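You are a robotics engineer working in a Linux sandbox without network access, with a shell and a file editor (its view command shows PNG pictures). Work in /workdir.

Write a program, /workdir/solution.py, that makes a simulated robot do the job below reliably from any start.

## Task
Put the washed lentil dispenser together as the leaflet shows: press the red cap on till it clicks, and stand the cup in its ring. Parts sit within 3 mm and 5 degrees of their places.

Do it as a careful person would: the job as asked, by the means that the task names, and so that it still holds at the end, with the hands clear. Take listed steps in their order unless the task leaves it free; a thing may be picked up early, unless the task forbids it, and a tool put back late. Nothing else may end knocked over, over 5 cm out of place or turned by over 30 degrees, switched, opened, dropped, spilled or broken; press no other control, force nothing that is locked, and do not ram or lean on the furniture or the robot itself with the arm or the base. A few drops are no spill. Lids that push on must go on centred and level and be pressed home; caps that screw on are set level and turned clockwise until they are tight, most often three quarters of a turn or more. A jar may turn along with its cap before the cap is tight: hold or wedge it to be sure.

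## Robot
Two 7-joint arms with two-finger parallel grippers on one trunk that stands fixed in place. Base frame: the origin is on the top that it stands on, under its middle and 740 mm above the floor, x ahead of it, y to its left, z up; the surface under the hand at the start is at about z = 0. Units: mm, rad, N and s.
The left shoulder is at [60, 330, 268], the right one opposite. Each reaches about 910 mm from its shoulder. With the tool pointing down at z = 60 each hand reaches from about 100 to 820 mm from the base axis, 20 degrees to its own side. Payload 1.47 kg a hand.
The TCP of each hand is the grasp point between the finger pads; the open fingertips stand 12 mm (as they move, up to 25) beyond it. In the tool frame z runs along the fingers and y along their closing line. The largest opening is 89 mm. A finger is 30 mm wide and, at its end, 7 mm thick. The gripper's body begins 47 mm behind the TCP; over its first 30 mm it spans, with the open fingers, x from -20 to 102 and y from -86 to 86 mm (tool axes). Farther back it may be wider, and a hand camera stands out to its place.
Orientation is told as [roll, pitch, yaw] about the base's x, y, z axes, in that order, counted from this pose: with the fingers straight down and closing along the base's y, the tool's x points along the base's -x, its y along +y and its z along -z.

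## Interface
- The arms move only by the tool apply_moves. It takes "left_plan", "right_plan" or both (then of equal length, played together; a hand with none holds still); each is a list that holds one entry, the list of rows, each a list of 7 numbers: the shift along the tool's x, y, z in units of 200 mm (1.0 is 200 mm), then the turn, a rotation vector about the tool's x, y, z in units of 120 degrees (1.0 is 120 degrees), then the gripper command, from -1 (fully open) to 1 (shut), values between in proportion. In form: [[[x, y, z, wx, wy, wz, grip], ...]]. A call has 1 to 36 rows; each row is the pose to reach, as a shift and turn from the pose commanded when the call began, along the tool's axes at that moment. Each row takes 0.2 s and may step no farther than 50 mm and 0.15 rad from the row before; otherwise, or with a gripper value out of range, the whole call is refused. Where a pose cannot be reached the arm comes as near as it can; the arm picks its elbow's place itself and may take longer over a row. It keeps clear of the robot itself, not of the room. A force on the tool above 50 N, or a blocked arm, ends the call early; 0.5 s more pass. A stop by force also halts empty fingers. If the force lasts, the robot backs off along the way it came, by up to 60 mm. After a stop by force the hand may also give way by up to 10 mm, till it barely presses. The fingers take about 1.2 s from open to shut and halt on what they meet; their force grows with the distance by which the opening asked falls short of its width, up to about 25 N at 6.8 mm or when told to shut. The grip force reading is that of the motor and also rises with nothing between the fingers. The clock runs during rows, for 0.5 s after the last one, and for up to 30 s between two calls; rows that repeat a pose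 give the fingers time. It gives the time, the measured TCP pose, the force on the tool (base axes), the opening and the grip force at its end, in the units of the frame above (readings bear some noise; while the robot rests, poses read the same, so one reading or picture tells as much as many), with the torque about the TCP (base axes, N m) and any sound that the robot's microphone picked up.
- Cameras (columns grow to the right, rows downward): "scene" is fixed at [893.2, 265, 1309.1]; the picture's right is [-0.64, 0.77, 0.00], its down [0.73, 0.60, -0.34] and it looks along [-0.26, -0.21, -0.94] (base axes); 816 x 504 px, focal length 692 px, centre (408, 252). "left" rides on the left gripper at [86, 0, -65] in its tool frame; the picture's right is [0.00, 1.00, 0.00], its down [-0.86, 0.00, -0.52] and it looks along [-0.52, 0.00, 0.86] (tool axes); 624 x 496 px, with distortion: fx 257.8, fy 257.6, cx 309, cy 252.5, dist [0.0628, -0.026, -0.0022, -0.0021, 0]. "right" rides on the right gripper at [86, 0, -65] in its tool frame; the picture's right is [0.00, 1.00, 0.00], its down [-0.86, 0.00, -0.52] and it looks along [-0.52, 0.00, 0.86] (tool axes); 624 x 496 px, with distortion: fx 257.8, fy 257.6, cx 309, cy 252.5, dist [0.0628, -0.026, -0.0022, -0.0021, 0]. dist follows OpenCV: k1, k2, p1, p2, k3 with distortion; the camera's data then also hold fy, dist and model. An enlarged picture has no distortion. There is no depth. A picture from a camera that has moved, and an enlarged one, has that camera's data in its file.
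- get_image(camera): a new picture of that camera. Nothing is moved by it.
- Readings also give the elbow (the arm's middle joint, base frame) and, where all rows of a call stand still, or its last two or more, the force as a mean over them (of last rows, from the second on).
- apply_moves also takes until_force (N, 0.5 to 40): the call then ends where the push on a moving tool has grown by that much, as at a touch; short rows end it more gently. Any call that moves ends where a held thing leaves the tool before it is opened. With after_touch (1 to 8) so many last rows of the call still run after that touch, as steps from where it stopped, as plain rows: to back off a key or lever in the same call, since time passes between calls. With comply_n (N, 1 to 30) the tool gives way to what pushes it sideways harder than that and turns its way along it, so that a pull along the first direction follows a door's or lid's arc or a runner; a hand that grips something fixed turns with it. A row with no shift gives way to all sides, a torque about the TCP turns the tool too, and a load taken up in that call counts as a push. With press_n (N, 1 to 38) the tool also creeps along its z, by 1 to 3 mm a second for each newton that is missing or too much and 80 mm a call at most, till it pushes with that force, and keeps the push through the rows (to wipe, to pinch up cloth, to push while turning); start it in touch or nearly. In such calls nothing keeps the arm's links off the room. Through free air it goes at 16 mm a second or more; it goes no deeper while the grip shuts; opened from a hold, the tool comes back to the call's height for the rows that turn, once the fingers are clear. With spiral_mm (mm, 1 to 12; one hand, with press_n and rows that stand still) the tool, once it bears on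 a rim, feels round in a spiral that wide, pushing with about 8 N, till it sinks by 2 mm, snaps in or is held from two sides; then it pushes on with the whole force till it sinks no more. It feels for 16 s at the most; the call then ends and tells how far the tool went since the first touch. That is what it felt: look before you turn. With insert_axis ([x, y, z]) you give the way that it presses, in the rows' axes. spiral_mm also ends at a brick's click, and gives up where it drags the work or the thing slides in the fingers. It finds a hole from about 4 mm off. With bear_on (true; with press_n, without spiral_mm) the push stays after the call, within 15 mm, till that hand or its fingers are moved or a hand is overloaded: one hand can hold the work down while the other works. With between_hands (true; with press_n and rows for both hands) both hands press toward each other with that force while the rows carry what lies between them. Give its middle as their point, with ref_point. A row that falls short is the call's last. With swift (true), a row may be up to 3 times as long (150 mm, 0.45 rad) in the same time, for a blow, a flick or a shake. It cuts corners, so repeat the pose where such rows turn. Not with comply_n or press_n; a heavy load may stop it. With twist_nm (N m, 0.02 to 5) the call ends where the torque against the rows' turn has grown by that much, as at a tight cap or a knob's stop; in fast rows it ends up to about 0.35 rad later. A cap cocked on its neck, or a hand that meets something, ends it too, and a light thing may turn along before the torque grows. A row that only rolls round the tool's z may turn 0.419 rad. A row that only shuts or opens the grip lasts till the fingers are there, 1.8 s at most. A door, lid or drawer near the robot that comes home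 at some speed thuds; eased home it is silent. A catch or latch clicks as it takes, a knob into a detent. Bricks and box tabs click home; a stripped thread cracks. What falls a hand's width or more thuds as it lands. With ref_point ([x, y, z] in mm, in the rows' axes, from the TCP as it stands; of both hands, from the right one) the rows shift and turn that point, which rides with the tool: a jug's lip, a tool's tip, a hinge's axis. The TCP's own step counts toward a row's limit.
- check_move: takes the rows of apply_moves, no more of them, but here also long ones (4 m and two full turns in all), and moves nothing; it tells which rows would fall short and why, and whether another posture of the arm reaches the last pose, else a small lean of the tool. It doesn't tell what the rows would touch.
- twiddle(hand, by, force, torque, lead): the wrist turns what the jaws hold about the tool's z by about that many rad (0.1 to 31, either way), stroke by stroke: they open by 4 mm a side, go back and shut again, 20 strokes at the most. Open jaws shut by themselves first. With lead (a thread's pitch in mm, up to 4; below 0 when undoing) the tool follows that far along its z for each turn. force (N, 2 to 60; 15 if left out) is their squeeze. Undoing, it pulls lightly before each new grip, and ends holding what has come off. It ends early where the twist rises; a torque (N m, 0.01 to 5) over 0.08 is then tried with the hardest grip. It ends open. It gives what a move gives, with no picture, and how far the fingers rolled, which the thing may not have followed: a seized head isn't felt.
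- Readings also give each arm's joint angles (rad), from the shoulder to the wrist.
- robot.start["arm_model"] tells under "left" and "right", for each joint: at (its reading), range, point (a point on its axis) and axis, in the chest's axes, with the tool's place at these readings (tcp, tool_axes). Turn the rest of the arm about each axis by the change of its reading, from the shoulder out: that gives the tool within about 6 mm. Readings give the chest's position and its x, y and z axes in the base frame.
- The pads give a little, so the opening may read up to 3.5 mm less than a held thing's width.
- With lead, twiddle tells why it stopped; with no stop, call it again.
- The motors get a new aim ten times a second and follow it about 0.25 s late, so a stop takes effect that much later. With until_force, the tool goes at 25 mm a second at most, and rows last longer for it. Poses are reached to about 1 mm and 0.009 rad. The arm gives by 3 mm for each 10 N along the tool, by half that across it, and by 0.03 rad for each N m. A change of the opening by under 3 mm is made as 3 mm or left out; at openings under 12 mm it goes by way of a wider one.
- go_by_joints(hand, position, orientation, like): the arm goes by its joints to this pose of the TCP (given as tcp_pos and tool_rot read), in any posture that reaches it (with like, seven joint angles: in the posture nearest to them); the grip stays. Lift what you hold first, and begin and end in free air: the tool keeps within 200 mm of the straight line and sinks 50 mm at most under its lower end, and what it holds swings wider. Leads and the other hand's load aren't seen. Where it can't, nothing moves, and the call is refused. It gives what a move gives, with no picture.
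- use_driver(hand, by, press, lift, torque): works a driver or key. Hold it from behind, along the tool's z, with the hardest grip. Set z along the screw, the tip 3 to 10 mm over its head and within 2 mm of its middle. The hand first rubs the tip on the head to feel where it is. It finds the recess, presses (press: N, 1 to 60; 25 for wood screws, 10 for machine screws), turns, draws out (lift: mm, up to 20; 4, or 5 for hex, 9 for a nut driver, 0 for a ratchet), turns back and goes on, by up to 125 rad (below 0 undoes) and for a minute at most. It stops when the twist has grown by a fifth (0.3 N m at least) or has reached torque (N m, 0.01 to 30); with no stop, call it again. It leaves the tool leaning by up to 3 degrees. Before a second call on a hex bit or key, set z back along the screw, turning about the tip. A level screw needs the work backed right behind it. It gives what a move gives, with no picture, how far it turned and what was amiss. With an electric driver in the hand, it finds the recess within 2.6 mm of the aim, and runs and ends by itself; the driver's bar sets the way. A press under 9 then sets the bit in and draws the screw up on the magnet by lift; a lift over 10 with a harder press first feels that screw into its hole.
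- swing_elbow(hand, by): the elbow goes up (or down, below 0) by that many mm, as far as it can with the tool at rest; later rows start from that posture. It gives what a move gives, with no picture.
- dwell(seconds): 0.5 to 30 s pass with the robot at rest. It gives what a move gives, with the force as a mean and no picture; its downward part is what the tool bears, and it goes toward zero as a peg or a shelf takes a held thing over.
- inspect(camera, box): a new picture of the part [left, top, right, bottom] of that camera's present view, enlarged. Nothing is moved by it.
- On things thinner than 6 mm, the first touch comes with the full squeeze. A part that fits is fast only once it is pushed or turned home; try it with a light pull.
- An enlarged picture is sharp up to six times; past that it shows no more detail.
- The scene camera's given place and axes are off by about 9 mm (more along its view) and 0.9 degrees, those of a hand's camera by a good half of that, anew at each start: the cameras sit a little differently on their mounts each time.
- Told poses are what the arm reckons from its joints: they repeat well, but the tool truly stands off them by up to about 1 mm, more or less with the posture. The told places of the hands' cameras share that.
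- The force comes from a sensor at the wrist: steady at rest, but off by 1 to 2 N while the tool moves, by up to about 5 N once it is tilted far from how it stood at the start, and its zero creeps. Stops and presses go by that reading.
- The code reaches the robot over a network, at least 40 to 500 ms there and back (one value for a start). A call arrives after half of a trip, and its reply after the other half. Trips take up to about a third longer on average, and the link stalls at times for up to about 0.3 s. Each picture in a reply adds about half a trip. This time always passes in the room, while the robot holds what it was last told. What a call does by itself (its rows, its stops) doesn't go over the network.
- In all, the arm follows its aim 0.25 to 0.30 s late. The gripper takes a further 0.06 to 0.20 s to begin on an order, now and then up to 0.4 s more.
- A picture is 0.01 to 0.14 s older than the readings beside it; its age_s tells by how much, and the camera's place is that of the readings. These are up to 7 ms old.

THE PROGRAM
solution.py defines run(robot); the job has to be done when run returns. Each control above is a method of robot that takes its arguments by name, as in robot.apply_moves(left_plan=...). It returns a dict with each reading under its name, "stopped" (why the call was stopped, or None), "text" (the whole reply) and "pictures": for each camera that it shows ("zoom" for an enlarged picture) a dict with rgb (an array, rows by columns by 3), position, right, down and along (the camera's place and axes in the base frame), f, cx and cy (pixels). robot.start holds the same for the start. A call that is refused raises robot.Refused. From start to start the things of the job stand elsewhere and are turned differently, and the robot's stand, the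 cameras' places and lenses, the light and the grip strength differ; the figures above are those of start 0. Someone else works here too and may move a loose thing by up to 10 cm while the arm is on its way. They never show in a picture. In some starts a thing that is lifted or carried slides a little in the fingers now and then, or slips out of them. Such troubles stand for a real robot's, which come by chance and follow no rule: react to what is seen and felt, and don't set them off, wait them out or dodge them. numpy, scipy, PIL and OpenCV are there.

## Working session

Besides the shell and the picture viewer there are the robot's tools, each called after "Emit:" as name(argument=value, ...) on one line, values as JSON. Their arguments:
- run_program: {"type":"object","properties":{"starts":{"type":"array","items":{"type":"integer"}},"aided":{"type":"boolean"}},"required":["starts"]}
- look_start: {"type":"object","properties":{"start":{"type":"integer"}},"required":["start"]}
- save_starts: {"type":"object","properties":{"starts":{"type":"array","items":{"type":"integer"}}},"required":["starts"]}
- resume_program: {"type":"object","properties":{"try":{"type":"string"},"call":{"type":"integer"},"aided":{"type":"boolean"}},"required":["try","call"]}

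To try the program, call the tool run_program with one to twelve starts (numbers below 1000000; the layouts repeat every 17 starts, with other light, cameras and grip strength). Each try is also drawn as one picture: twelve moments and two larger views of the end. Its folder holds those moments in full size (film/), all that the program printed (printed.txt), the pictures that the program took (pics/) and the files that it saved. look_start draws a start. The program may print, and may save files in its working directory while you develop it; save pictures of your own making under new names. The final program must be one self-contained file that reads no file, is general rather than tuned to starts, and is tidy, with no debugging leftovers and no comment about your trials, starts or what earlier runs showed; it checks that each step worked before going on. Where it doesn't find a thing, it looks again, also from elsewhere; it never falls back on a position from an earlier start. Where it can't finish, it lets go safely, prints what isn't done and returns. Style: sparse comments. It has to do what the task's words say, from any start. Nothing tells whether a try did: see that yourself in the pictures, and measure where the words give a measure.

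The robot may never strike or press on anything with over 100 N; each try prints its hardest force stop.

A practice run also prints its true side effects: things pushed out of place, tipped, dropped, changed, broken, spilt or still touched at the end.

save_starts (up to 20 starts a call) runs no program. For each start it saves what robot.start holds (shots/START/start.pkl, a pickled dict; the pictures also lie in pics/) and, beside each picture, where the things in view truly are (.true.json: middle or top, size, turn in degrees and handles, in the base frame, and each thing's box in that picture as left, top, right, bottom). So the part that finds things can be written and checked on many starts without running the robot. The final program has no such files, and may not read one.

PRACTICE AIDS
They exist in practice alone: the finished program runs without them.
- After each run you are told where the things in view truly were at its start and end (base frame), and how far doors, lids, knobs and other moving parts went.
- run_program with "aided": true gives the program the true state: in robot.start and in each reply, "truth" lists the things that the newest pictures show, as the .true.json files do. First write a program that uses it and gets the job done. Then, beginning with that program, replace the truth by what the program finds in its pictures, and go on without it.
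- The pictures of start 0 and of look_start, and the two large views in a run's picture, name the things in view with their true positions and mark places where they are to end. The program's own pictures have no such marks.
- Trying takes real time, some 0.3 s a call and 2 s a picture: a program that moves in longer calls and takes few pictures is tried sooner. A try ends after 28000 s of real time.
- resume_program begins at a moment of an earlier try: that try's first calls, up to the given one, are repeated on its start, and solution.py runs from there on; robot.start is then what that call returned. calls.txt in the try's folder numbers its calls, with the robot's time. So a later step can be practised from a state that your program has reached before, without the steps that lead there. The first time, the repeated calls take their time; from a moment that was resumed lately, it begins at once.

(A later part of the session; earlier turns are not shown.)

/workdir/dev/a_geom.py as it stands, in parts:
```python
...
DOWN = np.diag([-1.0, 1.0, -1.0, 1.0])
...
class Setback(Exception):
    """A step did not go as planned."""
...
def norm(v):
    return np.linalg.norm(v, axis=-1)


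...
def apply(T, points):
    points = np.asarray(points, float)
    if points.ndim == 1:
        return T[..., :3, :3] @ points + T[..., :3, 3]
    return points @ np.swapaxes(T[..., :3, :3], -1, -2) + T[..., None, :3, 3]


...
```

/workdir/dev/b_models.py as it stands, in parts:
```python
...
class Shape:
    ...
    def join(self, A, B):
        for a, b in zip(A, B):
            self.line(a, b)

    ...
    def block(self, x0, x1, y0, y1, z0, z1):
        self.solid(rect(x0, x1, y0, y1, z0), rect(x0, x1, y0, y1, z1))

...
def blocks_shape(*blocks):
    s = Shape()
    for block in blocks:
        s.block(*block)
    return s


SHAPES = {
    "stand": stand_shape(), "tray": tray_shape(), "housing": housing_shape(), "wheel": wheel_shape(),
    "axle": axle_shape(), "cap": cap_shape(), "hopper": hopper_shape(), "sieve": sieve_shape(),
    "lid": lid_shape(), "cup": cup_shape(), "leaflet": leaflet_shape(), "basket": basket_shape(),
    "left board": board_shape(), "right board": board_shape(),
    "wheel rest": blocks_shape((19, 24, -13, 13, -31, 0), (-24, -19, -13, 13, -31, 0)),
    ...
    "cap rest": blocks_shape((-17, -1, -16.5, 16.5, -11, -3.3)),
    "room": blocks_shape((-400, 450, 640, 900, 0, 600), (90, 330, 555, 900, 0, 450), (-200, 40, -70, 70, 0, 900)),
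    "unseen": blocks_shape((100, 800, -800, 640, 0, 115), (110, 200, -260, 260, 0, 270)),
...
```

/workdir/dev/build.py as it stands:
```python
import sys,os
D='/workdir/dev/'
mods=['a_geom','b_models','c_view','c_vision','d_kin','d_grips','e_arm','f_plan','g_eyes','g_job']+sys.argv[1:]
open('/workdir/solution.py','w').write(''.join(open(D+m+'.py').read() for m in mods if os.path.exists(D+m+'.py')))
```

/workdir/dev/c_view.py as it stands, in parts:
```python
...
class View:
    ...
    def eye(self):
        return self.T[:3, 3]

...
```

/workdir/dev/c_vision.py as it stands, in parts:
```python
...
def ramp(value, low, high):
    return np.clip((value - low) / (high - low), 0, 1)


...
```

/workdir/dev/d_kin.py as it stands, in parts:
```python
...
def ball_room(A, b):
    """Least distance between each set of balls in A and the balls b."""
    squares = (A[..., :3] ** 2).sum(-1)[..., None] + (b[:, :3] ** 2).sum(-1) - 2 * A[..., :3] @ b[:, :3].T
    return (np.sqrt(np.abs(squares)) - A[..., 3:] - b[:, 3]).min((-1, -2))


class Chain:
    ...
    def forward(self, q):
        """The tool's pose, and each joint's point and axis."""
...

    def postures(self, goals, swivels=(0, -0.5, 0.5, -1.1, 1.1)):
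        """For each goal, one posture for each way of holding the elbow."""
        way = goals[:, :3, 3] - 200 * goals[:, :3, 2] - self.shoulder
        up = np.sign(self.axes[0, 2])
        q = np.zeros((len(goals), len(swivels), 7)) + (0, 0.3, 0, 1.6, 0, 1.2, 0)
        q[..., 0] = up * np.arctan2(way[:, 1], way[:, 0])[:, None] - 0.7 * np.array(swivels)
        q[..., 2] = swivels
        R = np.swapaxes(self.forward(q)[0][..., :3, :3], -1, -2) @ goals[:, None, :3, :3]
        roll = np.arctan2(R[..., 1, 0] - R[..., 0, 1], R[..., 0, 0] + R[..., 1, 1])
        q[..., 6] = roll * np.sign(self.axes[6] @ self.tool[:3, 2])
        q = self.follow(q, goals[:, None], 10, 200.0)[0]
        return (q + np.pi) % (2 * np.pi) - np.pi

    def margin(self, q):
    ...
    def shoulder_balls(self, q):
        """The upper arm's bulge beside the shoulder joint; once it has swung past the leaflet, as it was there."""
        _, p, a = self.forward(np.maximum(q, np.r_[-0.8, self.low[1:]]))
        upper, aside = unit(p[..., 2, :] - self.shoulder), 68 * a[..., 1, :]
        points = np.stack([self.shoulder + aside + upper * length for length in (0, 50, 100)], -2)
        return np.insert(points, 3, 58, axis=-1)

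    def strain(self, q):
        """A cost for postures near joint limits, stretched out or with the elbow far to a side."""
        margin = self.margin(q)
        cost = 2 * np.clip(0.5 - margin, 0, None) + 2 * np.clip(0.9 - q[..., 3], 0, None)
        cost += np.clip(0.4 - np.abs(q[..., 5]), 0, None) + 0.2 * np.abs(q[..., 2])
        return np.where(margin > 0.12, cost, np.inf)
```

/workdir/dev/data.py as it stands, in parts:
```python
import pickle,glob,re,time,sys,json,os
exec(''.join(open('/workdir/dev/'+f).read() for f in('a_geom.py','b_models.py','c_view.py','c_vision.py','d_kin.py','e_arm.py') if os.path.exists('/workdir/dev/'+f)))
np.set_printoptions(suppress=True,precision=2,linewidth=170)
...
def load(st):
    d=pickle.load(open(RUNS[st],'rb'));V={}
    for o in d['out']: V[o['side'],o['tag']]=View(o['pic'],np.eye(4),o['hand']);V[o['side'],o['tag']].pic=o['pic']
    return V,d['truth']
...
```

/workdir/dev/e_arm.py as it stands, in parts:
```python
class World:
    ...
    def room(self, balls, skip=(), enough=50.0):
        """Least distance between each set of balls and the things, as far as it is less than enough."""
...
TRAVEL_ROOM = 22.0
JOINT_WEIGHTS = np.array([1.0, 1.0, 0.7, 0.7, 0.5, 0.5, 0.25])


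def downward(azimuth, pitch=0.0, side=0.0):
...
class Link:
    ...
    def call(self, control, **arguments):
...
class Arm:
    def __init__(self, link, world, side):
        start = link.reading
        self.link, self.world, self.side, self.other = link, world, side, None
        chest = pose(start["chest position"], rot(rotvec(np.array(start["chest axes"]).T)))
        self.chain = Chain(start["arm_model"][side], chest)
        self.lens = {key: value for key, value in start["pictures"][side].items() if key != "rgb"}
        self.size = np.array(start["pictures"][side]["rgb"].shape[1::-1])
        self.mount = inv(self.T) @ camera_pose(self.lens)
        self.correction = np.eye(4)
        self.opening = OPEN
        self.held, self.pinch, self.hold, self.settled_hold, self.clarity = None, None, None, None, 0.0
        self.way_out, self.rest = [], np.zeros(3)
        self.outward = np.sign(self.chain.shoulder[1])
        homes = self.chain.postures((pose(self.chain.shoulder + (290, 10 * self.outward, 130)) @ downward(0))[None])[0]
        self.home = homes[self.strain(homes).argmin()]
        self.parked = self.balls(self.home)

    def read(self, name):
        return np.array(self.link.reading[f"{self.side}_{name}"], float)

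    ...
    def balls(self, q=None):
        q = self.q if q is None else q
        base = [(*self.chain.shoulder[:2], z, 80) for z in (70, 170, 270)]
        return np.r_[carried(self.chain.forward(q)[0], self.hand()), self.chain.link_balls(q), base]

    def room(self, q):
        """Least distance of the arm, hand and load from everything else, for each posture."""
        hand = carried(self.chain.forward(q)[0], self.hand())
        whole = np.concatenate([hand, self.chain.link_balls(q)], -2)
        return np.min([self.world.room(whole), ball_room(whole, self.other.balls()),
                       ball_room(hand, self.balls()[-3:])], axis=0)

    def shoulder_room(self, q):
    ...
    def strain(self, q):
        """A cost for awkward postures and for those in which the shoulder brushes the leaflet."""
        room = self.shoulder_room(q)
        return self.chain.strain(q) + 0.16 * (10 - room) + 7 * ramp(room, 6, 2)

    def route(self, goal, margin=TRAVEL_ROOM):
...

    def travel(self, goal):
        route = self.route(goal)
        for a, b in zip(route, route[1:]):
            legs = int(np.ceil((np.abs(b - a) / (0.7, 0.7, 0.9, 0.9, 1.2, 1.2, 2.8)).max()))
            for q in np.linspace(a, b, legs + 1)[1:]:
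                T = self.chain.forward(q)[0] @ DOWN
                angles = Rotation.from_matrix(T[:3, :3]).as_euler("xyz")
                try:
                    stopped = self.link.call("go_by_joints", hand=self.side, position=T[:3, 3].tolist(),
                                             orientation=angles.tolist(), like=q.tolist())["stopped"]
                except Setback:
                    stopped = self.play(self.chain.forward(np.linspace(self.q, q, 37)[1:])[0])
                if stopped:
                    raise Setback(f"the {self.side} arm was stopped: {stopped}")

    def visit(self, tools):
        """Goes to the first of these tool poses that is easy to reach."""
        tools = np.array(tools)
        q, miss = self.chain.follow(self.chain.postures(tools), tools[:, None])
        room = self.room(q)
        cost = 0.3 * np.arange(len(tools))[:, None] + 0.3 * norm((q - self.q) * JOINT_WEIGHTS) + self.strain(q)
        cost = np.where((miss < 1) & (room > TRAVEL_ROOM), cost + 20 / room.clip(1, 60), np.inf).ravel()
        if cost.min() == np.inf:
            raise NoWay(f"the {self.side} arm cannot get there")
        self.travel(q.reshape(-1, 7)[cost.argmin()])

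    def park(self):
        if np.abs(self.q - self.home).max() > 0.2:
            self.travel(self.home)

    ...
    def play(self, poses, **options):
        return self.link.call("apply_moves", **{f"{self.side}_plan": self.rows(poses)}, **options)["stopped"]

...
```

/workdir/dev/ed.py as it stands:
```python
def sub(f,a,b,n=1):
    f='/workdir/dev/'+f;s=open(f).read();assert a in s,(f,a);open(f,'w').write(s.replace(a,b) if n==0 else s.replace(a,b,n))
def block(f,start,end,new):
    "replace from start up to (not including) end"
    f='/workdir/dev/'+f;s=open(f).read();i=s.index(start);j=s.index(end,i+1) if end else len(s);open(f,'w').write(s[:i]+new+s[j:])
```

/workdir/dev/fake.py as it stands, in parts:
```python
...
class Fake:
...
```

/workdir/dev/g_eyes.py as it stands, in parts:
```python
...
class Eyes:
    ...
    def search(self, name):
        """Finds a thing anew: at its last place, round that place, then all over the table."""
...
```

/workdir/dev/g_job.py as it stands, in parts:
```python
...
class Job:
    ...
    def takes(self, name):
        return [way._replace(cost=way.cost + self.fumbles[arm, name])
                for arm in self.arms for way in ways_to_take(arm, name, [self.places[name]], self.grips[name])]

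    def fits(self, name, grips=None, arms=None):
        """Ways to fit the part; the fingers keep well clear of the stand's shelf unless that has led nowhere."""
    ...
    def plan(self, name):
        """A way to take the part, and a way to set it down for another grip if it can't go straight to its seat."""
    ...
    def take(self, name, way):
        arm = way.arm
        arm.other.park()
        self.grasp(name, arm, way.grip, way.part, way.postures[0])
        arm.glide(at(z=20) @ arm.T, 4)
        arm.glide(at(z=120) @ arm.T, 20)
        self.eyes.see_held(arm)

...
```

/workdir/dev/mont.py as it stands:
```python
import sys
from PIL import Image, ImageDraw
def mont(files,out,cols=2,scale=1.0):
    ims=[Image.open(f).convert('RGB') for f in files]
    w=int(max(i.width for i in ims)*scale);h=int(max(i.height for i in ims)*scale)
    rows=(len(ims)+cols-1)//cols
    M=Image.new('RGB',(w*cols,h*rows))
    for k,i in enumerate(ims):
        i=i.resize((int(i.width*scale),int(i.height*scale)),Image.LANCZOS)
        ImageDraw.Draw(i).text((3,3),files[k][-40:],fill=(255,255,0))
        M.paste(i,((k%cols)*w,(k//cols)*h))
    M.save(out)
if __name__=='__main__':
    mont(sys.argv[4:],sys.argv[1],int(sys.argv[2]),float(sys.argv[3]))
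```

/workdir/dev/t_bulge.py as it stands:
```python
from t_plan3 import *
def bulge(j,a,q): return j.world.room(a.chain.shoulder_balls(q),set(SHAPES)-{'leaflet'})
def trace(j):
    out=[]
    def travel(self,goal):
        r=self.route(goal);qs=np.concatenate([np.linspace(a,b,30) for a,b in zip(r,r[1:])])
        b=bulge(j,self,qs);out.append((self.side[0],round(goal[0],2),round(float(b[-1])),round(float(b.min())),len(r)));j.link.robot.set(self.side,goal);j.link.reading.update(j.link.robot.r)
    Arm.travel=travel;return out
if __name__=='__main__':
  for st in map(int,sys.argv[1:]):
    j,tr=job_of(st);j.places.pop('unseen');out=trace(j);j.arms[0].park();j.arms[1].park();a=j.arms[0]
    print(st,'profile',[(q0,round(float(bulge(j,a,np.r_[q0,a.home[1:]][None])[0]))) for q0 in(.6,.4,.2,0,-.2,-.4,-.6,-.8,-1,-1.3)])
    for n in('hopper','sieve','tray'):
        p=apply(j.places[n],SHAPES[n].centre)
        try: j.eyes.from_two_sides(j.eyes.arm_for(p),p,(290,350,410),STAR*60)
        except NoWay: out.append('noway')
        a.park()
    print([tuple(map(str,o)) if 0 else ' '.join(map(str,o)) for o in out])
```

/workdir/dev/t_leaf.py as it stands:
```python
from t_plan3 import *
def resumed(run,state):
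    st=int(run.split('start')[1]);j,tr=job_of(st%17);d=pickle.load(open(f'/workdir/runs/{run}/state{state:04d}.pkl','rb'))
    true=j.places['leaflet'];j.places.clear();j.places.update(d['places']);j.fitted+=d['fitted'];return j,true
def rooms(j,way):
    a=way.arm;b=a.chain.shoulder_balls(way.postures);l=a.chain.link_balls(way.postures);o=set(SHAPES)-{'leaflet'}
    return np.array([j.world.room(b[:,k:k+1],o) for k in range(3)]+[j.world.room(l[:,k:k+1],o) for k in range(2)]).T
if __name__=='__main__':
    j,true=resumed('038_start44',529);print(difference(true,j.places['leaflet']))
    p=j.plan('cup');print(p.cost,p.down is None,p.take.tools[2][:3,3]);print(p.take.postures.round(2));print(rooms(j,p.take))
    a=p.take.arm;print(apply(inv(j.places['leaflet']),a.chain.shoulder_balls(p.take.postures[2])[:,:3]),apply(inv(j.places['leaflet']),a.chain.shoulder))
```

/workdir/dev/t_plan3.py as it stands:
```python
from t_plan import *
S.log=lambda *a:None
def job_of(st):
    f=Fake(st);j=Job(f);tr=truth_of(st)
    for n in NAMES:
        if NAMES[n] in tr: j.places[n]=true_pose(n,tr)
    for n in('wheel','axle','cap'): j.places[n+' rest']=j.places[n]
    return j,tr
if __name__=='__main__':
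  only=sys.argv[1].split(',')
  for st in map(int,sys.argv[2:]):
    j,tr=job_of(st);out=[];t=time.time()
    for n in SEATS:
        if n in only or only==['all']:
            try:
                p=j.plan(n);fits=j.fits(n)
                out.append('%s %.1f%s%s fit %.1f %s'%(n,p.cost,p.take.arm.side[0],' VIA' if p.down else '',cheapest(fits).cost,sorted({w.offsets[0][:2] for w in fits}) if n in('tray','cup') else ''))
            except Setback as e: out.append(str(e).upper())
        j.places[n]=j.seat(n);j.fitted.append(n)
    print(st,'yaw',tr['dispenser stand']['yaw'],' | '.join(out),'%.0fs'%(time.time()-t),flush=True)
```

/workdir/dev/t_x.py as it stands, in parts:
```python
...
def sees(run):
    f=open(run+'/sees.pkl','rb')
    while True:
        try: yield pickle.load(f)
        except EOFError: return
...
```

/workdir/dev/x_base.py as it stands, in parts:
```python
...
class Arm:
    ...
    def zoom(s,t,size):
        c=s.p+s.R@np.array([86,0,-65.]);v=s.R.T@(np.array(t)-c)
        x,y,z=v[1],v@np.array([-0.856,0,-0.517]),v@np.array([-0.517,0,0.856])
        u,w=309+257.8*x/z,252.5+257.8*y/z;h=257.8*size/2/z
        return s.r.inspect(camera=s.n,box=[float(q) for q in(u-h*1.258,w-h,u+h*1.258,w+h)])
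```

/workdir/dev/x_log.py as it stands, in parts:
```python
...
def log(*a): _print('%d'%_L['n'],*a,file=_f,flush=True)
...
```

```bash
cd /workdir/runs; python - <<'E'
import glob,re
tot=0
for r in sorted(glob.glob('03[5-9]_*')+glob.glob('04[04]_*')):
    try: L=open(r+'/log.txt').read().split('\n')
    except OSError: continue
    for i,l in enumerate(L):
        if 'STOP' in l and 'held thing left' in l:
            kind='lift' if 'apply_moves' in l else 'travel'
            prev=[x for x in L[:i] if 'PLAN' in x][-1].split()
            m=[x for x in L[i:] if ' match ' in x]
            if not m: continue
            g=re.search(r'match (\w+) \[(.*?)\].*?q ([\d.]+).*?(err (\S+) y \S+ t \S+/(\d+))?$',m[0])
            seen=[x for x in L[i:] if re.search(r' see %s '%g[1],x) and 'err' in x]
            t=seen[0].split('/')[-1] if seen else '?'
            n=int(l.split()[0]);print(r,n,kind,'since plan',n-int(prev[0]),g[1],' '.join(g[2].split()[:2]),'q',g[3],'err',g[5],'tilt',t)
E
```

```text
035_start18 236 travel since plan 19 tray 417. -77.1 q 0.59 err -0.4,1.3,0.6 tilt 3
035_start18 395 lift since plan 19 housing 454.2 240. q 0.74 err 0,-1,-0.6 tilt 0
036_start21 151 lift since plan 18 tray 534.9 -385. q 0.37 err 22.6,-3.7,0.2 tilt 0
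036_start21 301 travel since plan 23 housing 446.6 149.6 q 0.77 err 1,-0.5,0.1 tilt 0
036_start21 950 lift since plan 18 cup 566.1 -368.1 q 0.62 err -0.7,-0.3,-0.7 tilt 0
036_start21 1008 lift since plan 18 cup 471.6 -337.3 q 0.57 err 0,-0.1,-0.2 tilt 0
036_start21 1133 lift since plan 25 cup 575.2 -370.7 q 0.58 err -0.6,-0.1,-0.6 tilt 0
036_start21 1166 travel since plan 22 cup 398.9 -208.2 q 0.18 err 65.7,-314.5,11.9 tilt ?
036_start23 889 lift since plan 265 cup 575. -101.1 q 0.06 err 61.3,39.2,13.5 tilt ?
037_start28 205 lift since plan 18 housing 447.8 167.1 q 0.59 err 0,0.5,1.2 tilt 0
038_start34 81 lift since plan 19 tray 607.9 -353.3 q 0.53 err 1.5,-2.3,-0.4 tilt 0
038_start35 305 travel since plan 27 sieve 537. -234.5 q 0.68 err -0.4,-0.2,-1 tilt 0
038_start36 628 lift since plan 21 cup 474.7 128.2 q 0.68 err 0.1,0.1,0.5 tilt 0
038_start39 407 lift since plan 22 hopper 373.2 -376.1 q 0.36 err 0.4,0.2,0.5 tilt 10
039_start42 96 lift since plan 21 tray 625.9 -438.7 q 0.18 err -26.8,17.2,-1.5 tilt 0
039_start42 225 lift since plan 21 housing 465. 237.9 q 0.67 err -0.1,0.6,0.1 tilt 0
039_start48 708 lift since plan 22 sieve 359.1 -56.2 q 0.15 err 8,47.8,10.8 tilt 0
039_start56 147 lift since plan 21 housing 449. 181.4 q 0.67 err 0.9,0.1,-1 tilt 0
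040_start51 510 travel since plan 24 sieve 466.2 -93.9 q 0.30 err -77,40.6,-6 tilt 12
040_start51 554 lift since plan 21 sieve 530. -109.8 q 0.69 err -0.8,0.8,-2.3 tilt 14
040_start51 738 lift since plan 23 cup 654.8 171.1 q 0.64 err 0.4,-0.4,0.6 tilt 0
040_start51 740 travel since plan 25 cup 654.8 171.1 q 0.64 err 0.4,-0.4,0.6 tilt 0
040_start60 100 lift since plan 22 tray 632.3 -358.2 q 0.45 err 0.2,-0.7,-0.9 tilt 0
044_start63 467 lift since plan 21 hopper 451.3 -410.3 q 0.47 err -0.6,-0.9,-0.2 tilt 0
044_start63 771 travel since plan 23 cup 527.3 -105.6 q 0.20 err -42,180.5,749.5 tilt ?
044_start74 589 travel since plan 25 cup 548.2 359.1 q 0.10 err 35.6,-25.1,10.6 tilt 90
044_start74 738 lift since plan 20 cup 605.3 44.1 q 0.15 err 3.8,-7.9,11.2 tilt 90
044_start74 901 lift since plan 22 cup 623.4 33.5 q 0.14 err 2.6,-13.3,16.9 tilt 90
```

```bash
cd /workdir/dev; export OMP_NUM_THREADS=1 OPENBLAS_NUM_THREADS=1; python build.py; cat > t_b3.py <<'E'
from t_leaf import *
from t_bulge import bulge
for run,n in(('044_start62',72),('044_start70',70)):
    j,true=resumed(run,n);j.arms[0].chain;p=j.plan('tray');a=p.take.arm
    print(run,p.cost,p.take.postures.round(2),a.chain.forward(p.take.postures)[1][:,3].round(),bulge(j,a,p.take.postures))
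    t=sorted(j.takes('tray'),key=lambda w:w.cost);print([(round(w.cost,1),round(w.postures[2,0],2)) for w in t[:6]])
    t=sorted(j.fits('tray'),key=lambda w:w.cost);print([(w.arm.side[0],round(w.cost,1),round(w.postures[2,0],2)) for w in t[:6]])
E
python t_b3.py; grep -h "PLAN tray" ../runs/037_start28/log.txt ../runs/039_start45/log.txt ../runs/040_start53/log.txt ../runs/035_start19/log.txt; cat > ../solution.py <<'E'
def run(robot):
    s = robot.start
    print([(k, s[k]) for k in ("right_tcp_pos", "right_joint angles", "right_elbow")])
    robot.get_image(camera="scene")
    robot.get_image(camera="right")
E
```

```text
044_start62 13.142879651502817 [[-0.2   1.02 -0.65  0.72  0.68  1.77  0.16]
 [-0.14  1.03 -0.66  0.89  0.7   1.63  0.1 ]
 [-0.03  1.04 -0.65  1.15  0.73  1.41  0.04]
 [-0.08  0.91 -0.69  0.96  0.67  1.69  0.13]] [[ 321. -415.  385.]
 [ 326. -400.  382.]
 [ 333. -371.  381.]
 [ 313. -383.  417.]] [-18.88 -18.21 -20.87 -15.31]
[(np.float64(11.0), np.float64(-0.08)), (np.float64(11.2), np.float64(-0.09)), (np.float64(11.4), np.float64(-0.13)), (np.float64(11.7), np.float64(-0.13)), (np.float64(12.0), np.float64(-0.08)), (np.float64(12.2), np.float64(-0.09))]
[('r', np.float64(0.4), np.float64(0.95)), ('r', np.float64(0.4), np.float64(0.98)), ('r', np.float64(0.4), np.float64(0.95)), ('r', np.float64(0.4), np.float64(0.98)), ('r', np.float64(0.4), np.float64(1.05)), ('r', np.float64(0.4), np.float64(1.08))]
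044_start70 13.077411537417408 [[-0.23  1.    0.36  0.69 -0.47  1.71 -1.27]
 [-0.27  0.99  0.37  0.86 -0.48  1.56 -1.22]
 [-0.35  0.98  0.37  1.13 -0.51  1.32 -1.17]
 [-0.32  0.87  0.39  0.91 -0.47  1.63 -1.25]] [[ 330. -376.  385.]
 [ 327. -385.  387.]
 [ 321. -405.  390.]
 [ 309. -391.  420.]] [-18.49 -16.94 -15.84 -14.2 ]
[(np.float64(11.4), np.float64(-0.28)), (np.float64(11.4), np.float64(-0.28)), (np.float64(11.6), np.float64(-0.26)), (np.float64(11.6), np.float64(-0.26)), (np.float64(11.6), np.float64(-0.19)), (np.float64(11.6), np.float64(-0.19))]
[('r', np.float64(0.4), np.float64(0.25)), ('r', np.float64(0.4), np.float64(0.25)), ('r', np.float64(0.4), np.float64(0.56)), ('r', np.float64(0.5), np.float64(0.26)), ('r', np.float64(0.5), np.float64(0.26)), ('r', np.float64(0.5), np.float64(0.56))]
71 PLAN tray 5.2 right cost 5.2 grip [  0.  -57.2  36.1] z [ 0.  0. -1.] lean 8 DOWN None
110 PLAN tray 4.9 right cost 4.9 grip [  0.  -57.2  36.1] z [ 0.  0. -1.] lean 1 DOWN None
65 PLAN tray 13.2 right cost 13.2 grip [  0.  -53.7  35.8] z [ 0.   0.2 -1. ] lean 17 DOWN None
180 PLAN tray 3.2 right cost 2.2 grip [  0.  -50.2  36.1] z [ 0.  0. -1.] lean 10 DOWN [ 550.1 -353.8    9. ]
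211 PLAN tray 1.0 right cost 1.0 grip [  0.  -53.7  35.8] z [ 0.   0.2 -1. ] lean 10 DOWN None
```

Emit:
resume_program(try="044_start62", call=77)

```text
start 62: the program ran to its end; ended at 147 s after 2 calls; force stops 0; side effects: lentil kit leaflet is still touched; picture: runs/045_start62/film.png
truly, at the start (base frame, mm): dispenser stand middle [461.0, -77.0, 52.0], turned -144.0 degrees; drip tray middle [606.0, -497.0, 20.0], turned 46.0 degrees; wheel housing middle [449.0, 167.0, 49.0], turned -145.0 degrees; paddle wheel middle [459.0, 248.0, 39.0], turned -3.0 degrees; knob axle middle [542.0, 222.0, 28.0], turned 88.0 degrees; lentil hopper middle [367.0, -323.0, 53.0], turned 19.0 degrees; stone sieve middle [651.0, -326.0, 20.0], turned 57.0 degrees; hopper lid middle [661.0, -136.0, 15.0], turned -55.0 degrees; portion cup middle [666.0, 308.0, 36.0], turned -125.0 degrees; axle cap middle [582.0, 134.0, 20.0], turned 178.0 degrees; wheel board middle [527.0, 225.0, 20.0], turned 87.0 degrees; dispenser leaflet middle [182.0, -42.0, 133.0], turned 84.0 degrees; hopper board middle [525.0, -360.0, 5.0], turned 90.0 degrees
truly, at the end (base frame, mm): dispenser stand middle [461.0, -77.0, 52.0], turned -144.0 degrees; drip tray middle [606.0, -497.0, 20.0], turned 46.0 degrees; wheel housing middle [449.0, 167.0, 49.0], turned -145.0 degrees; paddle wheel middle [459.0, 248.0, 39.0], turned -3.0 degrees; knob axle middle [542.0, 222.0, 28.0], turned 88.0 degrees; lentil hopper middle [367.0, -323.0, 53.0], turned 19.0 degrees; stone sieve middle [651.0, -326.0, 20.0], turned 57.0 degrees; hopper lid middle [661.0, -136.0, 15.0], turned -55.0 degrees; portion cup middle [666.0, 308.0, 36.0], turned -125.0 degrees; axle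 cap middle [582.0, 134.0, 20.0], turned 178.0 degrees; hopper board middle [525.0, -360.0, 5.0], turned 90.0 degrees; clothes basket middle [305.0, -642.0, 45.0], turned 90.0 degrees; teal t-shirt middle [287.0, -654.0, 40.0], its own corners (two of the hem, then the upper outer ends) [[226.0, -680.0, 5.0], [277.0, -633.0, 5.0], [394.0, -666.0, 5.0], [311.0, -694.0, 5.0]], the middle of its top edge [303.0, -673.0, 83.0], 17% lying open; wheel board middle [527.0, 225.0, 20.0], turned 87.0 degrees
[('right_tcp_pos', [652.2, -537.4, 213.4]), ('right_joint angles', [-0.148, 0.894, -0.607, 0.838, 0.613, 1.744, 0.202]), ('right_elbow', [307.6, -397.2, 418.0])]
```

```bash
cd /workdir; python dev/mont.py /tmp/m.png 2 1 runs/045_start62/pics/*[1-9]*_scene.png runs/045_start62/pics/*[1-9]*_right.png; ls runs/045_start62/pics; grep -A3 "^65 PLAN" runs/040_start53/log.txt runs/035_start19/log.txt | cut -c1-200
```

```text
100_scene.json
100_scene.png
101_right.json
101_right.png
```

View /tmp/m.png

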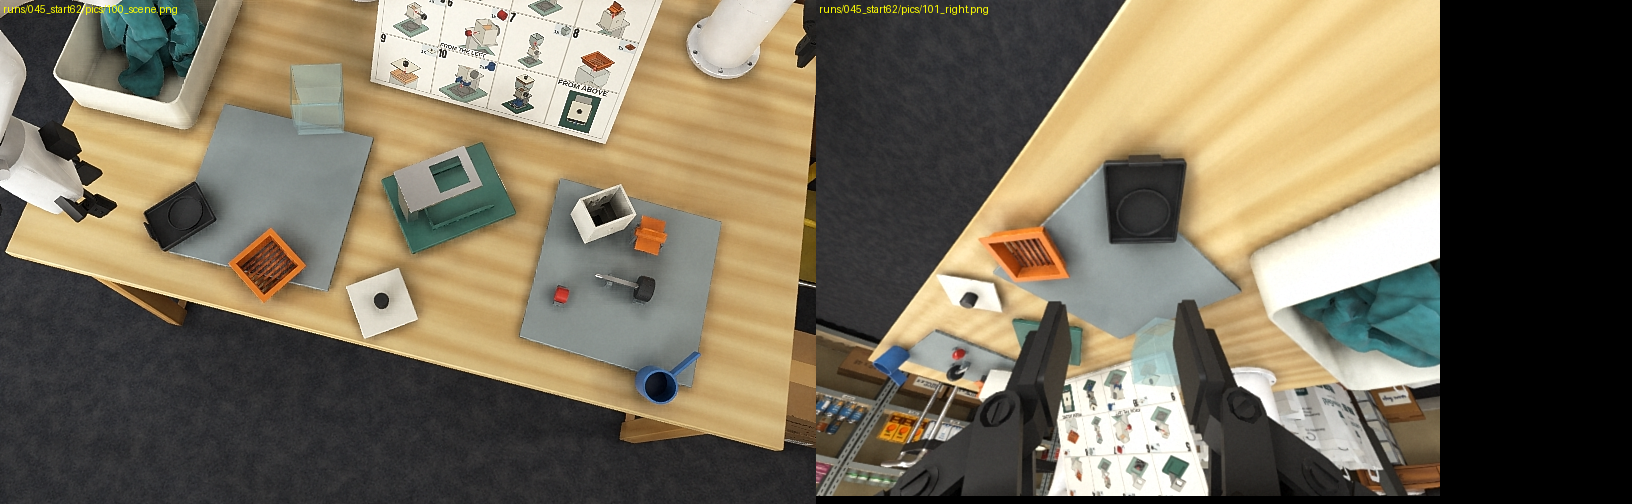

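```bash
cd /workdir/dev; export OMP_NUM_THREADS=1 OPENBLAS_NUM_THREADS=1; python build.py; cat > t_b4.py <<'E'
from t_leaf import *
from t_bulge import bulge
j,true=resumed('044_start62',72);a=j.arms[0];c=a.chain
print(c.low,c.high,j.arms[1].chain.low,j.arms[1].chain.high)
q=np.array([-0.148, 0.894, -0.607, 0.838, 0.613, 1.744, 0.202]);j.places['leaflet']=true
b=c.shoulder_balls(q);print([j.world.room(b[k:k+1],set(SHAPES)-{'leaflet'}) for k in range(3)],apply(true,SHAPES['leaflet'].corners[:4]))
z=np.zeros(7);T,p,ax=c.forward(z);print(p,ax)
f=q+(np.pi,0,np.pi,0,0,0,0);f[1]*=-1;print(c.forward(q)[0][:3,3],c.forward(f)[0][:3,3])
for s in range(17): print(s,np.round(Fake(s).start['right_joint angles'],1),np.round(Fake(s).start['left_joint angles'],1))
E
python t_b4.py
```

```text
[-3.05 -2.02 -3.05 -0.05 -3.05 -1.66 -3.05] [3.05 2.06 3.05 3.16 3.05 3.11 3.05] [-3.05 -2.02 -3.05 -0.05 -3.05 -1.66 -3.05] [3.05 2.06 3.05 3.16 3.05 3.11 3.05]
[np.float64(-16.003088847708668), np.float64(-16.627581525491166), np.float64(12.186245088769581)] [[ 255.52 -260.88    3.  ]
 [ 299.43  156.81    3.  ]
 [ 158.2   171.66  265.  ]
 [ 114.3  -246.04  265.  ]]
[[  60.13 -330.08  268.1 ]
 [  60.13 -330.08  268.1 ]
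 [  60.18 -330.09  561.16]
 [ 112.64 -330.12  561.14]
 [  35.14 -330.15  903.64]
 [  35.14 -330.15  903.64]
 [ -40.93 -330.13 1000.62]] [[ 0.  0.  1.]
 [-0.  1.  0.]
 [-0.  0.  1.]
 [-0.  1. -0.]
 [-0.  0.  1.]
 [-0.  1.  0.]
 [ 0.  0.  1.]]
[ 652.03 -537.59  213.08] [ 651.94 -537.56  213.12]
0 [ 1.  -0.4 -0.4  2.  -0.1  1.5 -2.4] [ 0.6 -0.5 -0.3  2.3 -0.2  1.4 -2.8]
1 [ 0.1  0.3  0.6  1.6 -0.2  1.3 -2.5] [ 1.1 -0.9 -0.6  2.3 -0.5  1.7 -2.5]
2 [ 1.  -0.2 -0.4  2.  -0.1  1.3 -2.6] [ 1.2 -0.5 -0.9  2.1 -0.4  1.4 -2.7]
3 [ 1.  -0.4 -0.4  2.  -0.1  1.5 -2.4] [ 0.9 -0.5 -0.3  2.2 -0.2  1.5 -2.5]
4 [ 1.1 -0.4 -0.4  2.1 -0.2  1.4 -2.4] [ 1.1 -0.6 -0.6  2.1 -0.3  1.6 -2.6]
5 [ 0.6 -0.2  0.1  1.9  0.   1.4 -2.4] [ 1.4 -0.9 -0.8  2.2 -0.6  1.7 -2.4]
6 [ 0.1  0.2  0.4  1.7 -0.1  1.3 -2.6] [ 0.9 -0.7 -0.3  2.2 -0.2  1.6 -2.5]
7 [ 1.1 -0.4 -0.4  2.2 -0.2  1.4 -2.4] [ 0.7 -0.3 -0.3  2.2 -0.1  1.3 -2.7]
8 [ 0.8 -0.3 -0.1  2.  -0.   1.4 -2.5] [-1.  -0.6  0.8  2.3  0.5  1.3  2.7]
9 [ 1.1 -0.5 -0.4  2.2 -0.2  1.4 -2.4] [ 1.1 -0.3 -0.4  2.  -0.1  1.5 -2.4]
10 [ 0.9 -0.3 -0.3  2.1 -0.1  1.4 -2.4] [ 1.4 -0.7 -0.8  2.1 -0.5  1.6 -2.4]
11 [ 1.5 -0.3 -0.9  2.1 -0.3  1.3 -2.5] [ 1.3 -0.6 -0.8  2.3 -0.4  1.4 -2.4]
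12 [ 0.   0.2  0.5  1.4 -0.1  1.5 -2.6] [ 1.  -0.8 -0.6  2.3 -0.4  1.6 -2.6]
13 [ 0.5  0.1  0.1  1.9 -0.   1.2 -2.5] [ 0.9 -0.6 -0.5  2.3 -0.3  1.4 -2.6]
14 [ 0.6 -0.2  0.1  2.   0.   1.3 -2.4] [ 1.4 -0.8 -0.8  2.1 -0.5  1.6 -2.4]
15 [-0.7  0.7  1.   1.4 -0.6  1.4 -2.8] [ 1.3 -0.8 -0.8  2.1 -0.5  1.6 -2.5]
16 [ 0.5  0.1  0.2  1.8 -0.   1.3 -2.5] [ 0.8 -0.7 -0.5  2.3 -0.3  1.5 -2.7]
```

```bash
cd /workdir; sed -n 765,774p runs/044_start63/calls.txt; cat > solution.py <<'E'
def run(robot):
    s = robot.start
    print([(k, s[k]) for k in ("clock", "right_tcp_pos", "right_tool_rot")])
    for _ in range(3):
        r = robot.get_image(camera="scene")
        print(r.get("clock"), [(t["centre"], t["tilt"]) for t in r["truth"] if "cup" in t["name"]])
E
python - <<'E'
import json,glob,os
fs=sorted(glob.glob('/workdir/runs/044_start63/pics/*zoom.json'),key=lambda f:int(os.path.basename(f).split('_')[0]))
import pickle
fh=open('/workdir/runs/044_start63/sees.pkl','rb')
while 1:
    try:s=pickle.load(fh)
    except EOFError:break
    if s['n']==769: print(s['T'][:3,3])
E
```

```text
765 1358.5 s apply_moves
766 1360.5 s apply_moves
767 1362.6 s apply_moves
768 1364.1 s dwell
769 1364.5 s inspect
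770 1368.1 s go_by_joints
771 1371.1 s go_by_joints
772 1373.5 s dwell
773 1375.2 s go_by_joints
774 1377.2 s go_by_joints
[ 558.10224139 -277.01365416  150.29989548]
```

Emit:
resume_program(try="044_start63", call=771, aided=true)

```text
start 63: the program ran to its end; ended at 1373 s after 3 calls; force stops 0; side effects: disp cup on the floor; picture: runs/046_start63/film.png
truly, at the start (base frame, mm): dispenser stand middle [529.0, -8.0, 52.0], turned 57.0 degrees; drip tray middle [637.0, -395.0, 20.0], turned -58.0 degrees; wheel housing middle [450.0, 189.0, 49.0], turned 90.0 degrees; paddle wheel middle [451.0, 289.0, 39.0], turned 0.0 degrees; knob axle middle [535.0, 266.0, 28.0], turned 93.0 degrees; lentil hopper middle [452.0, -410.0, 55.0], turned -19.0 degrees; stone sieve middle [395.0, -239.0, 20.0], turned -138.0 degrees; hopper lid middle [566.0, -204.0, 24.0], turned -50.0 degrees; portion cup middle [544.0, 463.0, 25.0], turned 83.0 degrees; axle cap middle [579.0, 179.0, 20.0], turned -180.0 degrees; wheel board middle [520.0, 268.0, 20.0], turned 90.0 degrees; dispenser leaflet middle [185.0, -50.0, 133.0], turned 95.0 degrees; hopper board middle [508.0, -308.0, 5.0], turned 86.0 degrees
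truly, at the end (base frame, mm): dispenser stand middle [529.0, -8.0, 52.0], turned 57.0 degrees; drip tray middle [538.0, -13.0, 25.0], turned 57.0 degrees; wheel housing middle [527.0, -7.0, 129.0], turned 57.0 degrees; paddle wheel middle [527.0, -7.0, 137.0], turned -33.0 degrees; knob axle middle [530.0, -3.0, 136.0], turned -34.0 degrees; lentil hopper middle [528.0, -7.0, 205.0], turned -123.0 degrees; stone sieve middle [528.0, -6.0, 244.0], turned 57.0 degrees; hopper lid middle [528.0, -7.0, 263.0], turned 147.0 degrees; portion cup middle [579.0, -246.0, -722.0], turned 76.0 degrees; axle cap middle [507.0, -39.0, 136.0], turned 154.0 degrees; hopper board middle [508.0, -308.0, 5.0], turned 86.0 degrees; dispenser leaflet middle [185.0, -50.0, 133.0], turned 95.0 degrees; wheel board middle [519.0, 269.0, 20.0], turned 90.0 degrees
[('clock', 1371.1), ('right_tcp_pos', [571.1, -131.0, 211.8]), ('right_tool_rot', [-0.002, -0.412, 2.656])]
None [([794.0, -65.0, -253.0], 140)]
None [([578.0, -166.0, -709.0], 118)]
None [([579.0, -246.0, -722.0], 90)]
```

```bash
cd /workdir/dev; export OMP_NUM_THREADS=1 OPENBLAS_NUM_THREADS=1; cat > _e.py <<'E'
from ed import *
sub('d_kin.py','''    def postures(self, goals, swivels=(0, -0.5, 0.5, -1.1, 1.1)):
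        """For each goal, one posture for each way of holding the elbow."""''','''    def postures(self, goals, swivels=(0, -0.5, -1.1, 0.5, 1.1)):
        """For each goal, one posture for each way of holding the elbow, and two with the shoulder turned over."""''')
sub('d_kin.py','''        return (q + np.pi) % (2 * np.pi) - np.pi
''','''        turned_over = q[:, -2:] * (1, -1, 1, 1, 1, 1, 1) + (np.pi, 0, np.pi, 0, 0, 0, 0)
        return (np.concatenate([q, turned_over], 1) + np.pi) % (2 * np.pi) - np.pi
''')
sub('b_models.py','''"room": blocks_shape((-400, 450, 640, 900, 0, 600), (90, 330, 555, 900, 0, 450), (-200, 40, -70, 70, 0, 900)),''',
'''"room": blocks_shape((-400, 450, 640, 900, 0, 600), (90, 330, 555, 900, 0, 450), (-200, 40, -70, 70, 0, 900),
                         (-400, 900, -1200, -820, 0, 600)),''')
sub('e_arm.py','''        self.way_out, self.rest = [], np.zeros(3)
''','''        self.way_out, self.rest, self.bumps = [], np.zeros(3), np.zeros((0, 7))
''')
sub('e_arm.py','''                       ball_room(hand, self.balls()[-3:])], axis=0)
''','''                       ball_room(hand, self.balls()[-3:]), self.bump_room(q)], axis=0)

    def bump_room(self, q):
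        """Distance from the postures in which the arm has met something unknown."""
        return 100 * norm((q[..., None, :] - self.bumps) * JOINT_WEIGHTS).min(-1, initial=1)
''')
sub('e_arm.py','''        return self.chain.strain(q) + 0.16 * (10 - room) + 7 * ramp(room, 6, 2)
''','''        return self.chain.strain(q) + 0.16 * (10 - room) + 7 * ramp(room, 6, 2) + 15 * ramp(self.bump_room(q), 40, 25)
''')
block('e_arm.py','    def travel(self, goal):','    def visit','''    def go(self, q):
        """One short leg by the joints; tells why it stopped, if it did."""
        T = self.chain.forward(q)[0] @ DOWN
        angles = Rotation.from_matrix(T[:3, :3]).as_euler("xyz")
        try:
            return self.link.call("go_by_joints", hand=self.side, position=T[:3, 3].tolist(),
                                  orientation=angles.tolist(), like=q.tolist())["stopped"]
        except Setback:
            return self.play(self.chain.forward(np.linspace(self.q, q, 37)[1:])[0])

    def travel(self, goal):
        route = self.route(goal)
        for a, b in zip(route, route[1:]):
            legs = np.linspace(a, b, 1 + int(np.ceil((np.abs(b - a) / (0.7, 0.7, 0.9, 0.9, 1.2, 1.2, 2.8)).max())))
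            for before, q in zip(legs, legs[1:]):
                stopped = self.go(q)
                if stopped and "left the tool" not in stopped:
                    self.bumps = np.r_[self.bumps, [self.q]]
                    self.go(before)
                if stopped:
                    raise Setback(f"the {self.side} arm was stopped: {stopped}")

''')
E
python _e.py; python build.py; time python t_b3.py; cat > x_probe.py <<'E'


def run(robot):
    job = Job(robot)
    arm = job.arms[1]
    arm.park()
    for k, d in ((0, 0.05), (0, -0.1), (0, 0.2), (0, -0.4), (0, -0.3), (0, 0.7), (6, 0.5), (6, -1), (6, 2)):
        t, p = arm.link.reading["clock"], arm.T[:3, 3]
        arm.go(arm.q + d * np.eye(7)[k])
        print(k, d, round(norm(arm.T[:3, 3] - p)), round(arm.link.reading["clock"] - t, 1), end="; ")
E
python build.py x_probe
```

```text
044_start62 1.8244960490086712 [[ 2.42 -1.05 -2.37  0.74 -0.43  1.7   0.54]
 [ 2.36 -1.07 -2.37  0.91 -0.44  1.55  0.55]
 [ 2.3  -1.08 -2.38  1.17 -0.47  1.32  0.6 ]
 [ 2.33 -0.94 -2.32  0.98 -0.41  1.61  0.6 ]] [[ 289. -483.  382.]
 [ 281. -497.  377.]
 [ 271. -512.  373.]
 [ 266. -491.  411.]] [50. 50. 50. 50.]
[(np.float64(0.8), np.float64(2.23)), (np.float64(0.8), np.float64(2.23)), (np.float64(1.0), np.float64(2.24)), (np.float64(1.0), np.float64(2.24)), (np.float64(1.0), np.float64(2.23)), (np.float64(1.0), np.float64(2.23))]
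[('r', np.float64(0.4), np.float64(0.95)), ('r', np.float64(0.4), np.float64(0.98)), ('r', np.float64(0.4), np.float64(0.95)), ('r', np.float64(0.4), np.float64(0.98)), ('r', np.float64(0.4), np.float64(1.05)), ('r', np.float64(0.4), np.float64(1.08))]
044_start70 2.519287586675506 [[ 2.82 -1.05 -2.5   0.67 -0.7   1.76 -1.2 ]
 [ 2.76 -1.05 -2.49  0.85 -0.71  1.63 -1.15]
 [ 2.65 -1.05 -2.5   1.11 -0.74  1.41 -1.08]
 [ 2.7  -0.93 -2.46  0.9  -0.68  1.69 -1.18]] [[ 331. -387.  378.]
 [ 327. -403.  378.]
 [ 318. -432.  376.]
 [ 309. -410.  410.]] [50. 50. 50. 50.]
[(np.float64(1.0), np.float64(2.43)), (np.float64(1.0), np.float64(2.43)), (np.float64(1.2), np.float64(2.54)), (np.float64(1.2), np.float64(2.54)), (np.float64(1.2), np.float64(2.44)), (np.float64(1.2), np.float64(2.44))]
[('r', np.float64(0.4), np.float64(0.25)), ('r', np.float64(0.4), np.float64(0.25)), ('r', np.float64(0.4), np.float64(0.56)), ('r', np.float64(0.5), np.float64(0.26)), ('r', np.float64(0.5), np.float64(0.26)), ('r', np.float64(0.5), np.float64(0.56))]
real	0m20.836s
user	0m19.849s
sys	0m0.774s
```

Emit:
run_program(starts=[0], aided=true)

```text
start 0: the program ran to its end; ended at 18 s after 10 calls; force stops 0; side effects: none; picture: runs/047_start0/film.png
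truly, at the start (base frame, mm): dispenser stand middle [485.0, -23.0, 52.0], turned 115.0 degrees; drip tray middle [606.0, -351.0, 20.0], turned -104.0 degrees; wheel housing middle [453.0, 195.0, 49.0], turned 87.0 degrees; paddle wheel middle [460.0, 295.0, 39.0], turned -3.0 degrees; knob axle middle [543.0, 268.0, 28.0], turned 88.0 degrees; lentil hopper middle [373.0, -331.0, 54.0], turned -80.0 degrees; stone sieve middle [394.0, -216.0, 20.0], turned -84.0 degrees; hopper lid middle [586.0, -237.0, 24.0], turned 89.0 degrees; portion cup middle [655.0, 170.0, 34.0], turned -6.0 degrees; axle cap middle [582.0, 179.0, 20.0], turned 178.0 degrees; wheel board middle [528.0, 271.0, 20.0], turned 87.0 degrees; dispenser leaflet middle [194.0, 27.0, 133.0], turned 82.0 degrees; hopper board middle [525.0, -306.0, 5.0], turned 89.0 degrees
truly, at the end (base frame, mm): dispenser stand middle [485.0, -23.0, 52.0], turned 115.0 degrees; drip tray middle [606.0, -351.0, 20.0], turned -104.0 degrees; wheel housing middle [453.0, 195.0, 49.0], turned 87.0 degrees; paddle wheel middle [460.0, 295.0, 39.0], turned -3.0 degrees; knob axle middle [543.0, 268.0, 28.0], turned 88.0 degrees; lentil hopper middle [373.0, -331.0, 54.0], turned -80.0 degrees; stone sieve middle [394.0, -216.0, 20.0], turned -84.0 degrees; hopper lid middle [586.0, -237.0, 24.0], turned 89.0 degrees; portion cup middle [655.0, 170.0, 34.0], turned -6.0 degrees; axle cap middle [582.0, 179.0, 20.0], turned 178.0 degrees; dispenser leaflet middle [194.0, 27.0, 133.0], turned 82.0 degrees; hopper board middle [525.0, -306.0, 5.0], turned 89.0 degrees; wheel board middle [528.0, 271.0, 20.0], turned 87.0 degrees
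0 0.05 14 0.8; 0 -0.1 29 1.0; 0 0.2 58 1.0; 0 -0.4 116 1.2; 0 -0.3 86 1.2; 0 0.7 199 1.6; 6 0.5 1 1.3; 6 -1 1 2.0; 6 2 1 3.0;
```

```bash
cd /workdir/dev; cat > _e.py <<'E'
from ed import *
sub('e_arm.py','''        route = self.route(goal)
        for a, b in zip(route, route[1:]):
            legs = np.linspace(a, b, 1 + int(np.ceil((np.abs(b - a) / (0.7, 0.7, 0.9, 0.9, 1.2, 1.2, 2.8)).max())))
''','''        """Goes to a posture; with a load in short, and so slow, legs."""
        route, longest = self.route(goal), LONGEST_LEG * (0.17 if self.held else 1)
        for a, b in zip(route, route[1:]):
            legs = np.linspace(a, b, 1 + int(np.ceil((np.abs(b - a) / longest).max())))
''')
sub('e_arm.py','''JOINT_WEIGHTS = np.array([1.0, 1.0, 0.7, 0.7, 0.5, 0.5, 0.25])
''','''JOINT_WEIGHTS = np.array([1.0, 1.0, 0.7, 0.7, 0.5, 0.5, 0.25])
LONGEST_LEG = np.array([0.7, 0.7, 0.9, 0.9, 1.2, 1.2, 2.8])
''')
sub('e_arm.py','"""One short leg by the joints; tells why it stopped, if it did."""','"""One leg by the joints; tells why it stopped, if it did."""')
E
python _e.py; python build.py x_log; grep -h TRUE ../runs/044_*/log.txt | cut -c1-200; W=170 ./lg 044_start70 600 625 'PLAN|PRINT|move'; grep -c "" ../runs/044_start74/log.txt; W=170 ./lg 044_start74 585 1060 'PLAN|PRINT|confirm'
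```

```text
751 TRUE tray -0.2,-0.6,0.3 housing -1.6,0.1,0 wheel -1.6,0.1,0 axle -1,0.3,-1 cap -2.1,0.2,-1 hopper -0.8,-0.6,0 sieve -1.5,-1.4,0.5 lid -2.2,-0.7,0 cup -0.2,-0.6,0
92 TRUE tray 129.6,433.6,-4.7 housing -133.7,-207.2,-80 wheel -189.4,-266.8,-98 axle -246.4,-197,-109 cap -184.9,-102.3,-117 hopper 220.6,141.1,-152 sieve -7.4,310.4,-223.5 lid -127.1,162.6,-248 cup -
1476 TRUE tray 0.7,-1.7,0.3 housing -0.3,-0.5,0 wheel -0.3,-0.5,0 axle -0.4,-0.8,-1 cap -1,-1.1,-1 hopper 0.3,-1.3,0 sieve 1.1,-0.8,0.5 lid 0.3,-1.3,0 cup -172.4,-149.4,-765
565 TRUE tray 0.7,-1.2,0.3 housing -0.9,0.8,0 wheel -0.9,0.8,0 axle 0.4,0.6,0 cap -0.2,0.2,-1 hopper 0.1,0.5,0 sieve -0.9,0.8,0.5 lid 0.4,1.4,0 cup 0,-1.3,0
648 TRUE tray -0.6,-1.6,0.3 housing -0.3,-0.7,0 wheel -1.1,-1.8,0 axle -0.3,-1,-1 cap -1.5,-2,-1 hopper -0.3,-0.7,0 sieve 0.6,0.4,0.5 lid 0.4,1.4,0 cup 0.1,-0.1,0
618 TRUE tray -0.6,-0.9,0.3 housing -0.6,-1.4,0 wheel -0.6,-1.4,0 axle -0.3,-1.4,-1 cap -0.9,-0.3,-1 hopper -0.2,-0.5,0 sieve -0.6,-1.4,0.5 lid 0.7,-0.8,0 cup -0.4,-0.4,0
725 TRUE tray -0.7,0.1,0.3 housing -0.1,-0.5,0 wheel -0.1,-0.5,0 axle 0.2,-0.8,-1 cap 0.3,-1,-1 hopper -0.1,-0.5,0 sieve -1,0,0.5 lid -1,0,0 cup -0.3,0.2,0
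733 TRUE tray 1,0.1,0.3 housing 0.1,0.1,0 wheel 0.1,0.1,0 axle -0.7,-0.1,-1 cap -0.4,0,-1 hopper 0.1,0.1,0 sieve 0.8,-0.6,0.5 lid 0.8,-0.6,0 cup 0.2,-0.6,0
1052 TRUE tray 0.4,0.1,0.3 housing -0.9,0.8,0 wheel -0.9,0.8,0 axle -0.3,-0.3,-1 cap -1.4,-0.5,-1 hopper -0.1,0.1,0 sieve -0.1,0.1,0.5 lid -0.1,0.1,0 cup -0.3,0.9,0
606   move right 12 {'until_force': 6} -> 365,349,52.7 F -0.3,0.1,0.9 gap 22.9 
609   move right 1 {} -> 365,349,52.8 F -0.3,0.1,0.9 gap 4.7 
613 PRINT Setback: no free way for the right arm.
511
589 PRINT Setback: the left arm was stopped: stopped (left hand): the held thing left the tool; the commanded pose is now the measured one.
679 PLAN cup inf left cost 3.1 grip [12.6  7.3 15.5] z [-0.9 -0.5 -0.1] lean 29 DOWN None
718 PLAN cup 8.7 left cost 5.9 grip [11.2  6.4 40.8] z [-0.8 -0.4 -0.5] lean 32 DOWN [539.3  31.3   0. ]
738 PRINT Setback: the left hand fell short: stopped in row 6 (left hand): the held thing left the tool; the commanded pose is now the measured one.
879 PLAN cup 19.0 right cost 15.7 grip [-5.5  3.2 27.1] z [ 0.4 -0.2 -0.9] lean 65 DOWN [ 561.4 -418.1    9. ]
901 PRINT Setback: the right hand fell short: stopped in row 5 (right hand): the held thing left the tool; the commanded pose is now the measured one.
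913 PLAN cup inf right cost 12.6 grip [-12.6   7.3  33.5] z [ 0.9 -0.5  0. ] lean 27 DOWN None
952 PLAN cup 19.4 right cost 16.5 grip [-11.9   6.9  39. ] z [ 0.8 -0.5 -0.3] lean 24 DOWN [ 495.4 -277.9    9. ]
985 PLAN cup 3.0 right cost 3.0 grip [  0.  -76.3  58.8] z [ 0.   0.4 -0.9] lean 25 DOWN None
1037 confirm cup -0.1,0.4,0.3|-0.1,0.5,-0.8 axis -0.1,0.7
1052 PRINT The dispenser is put together.
```

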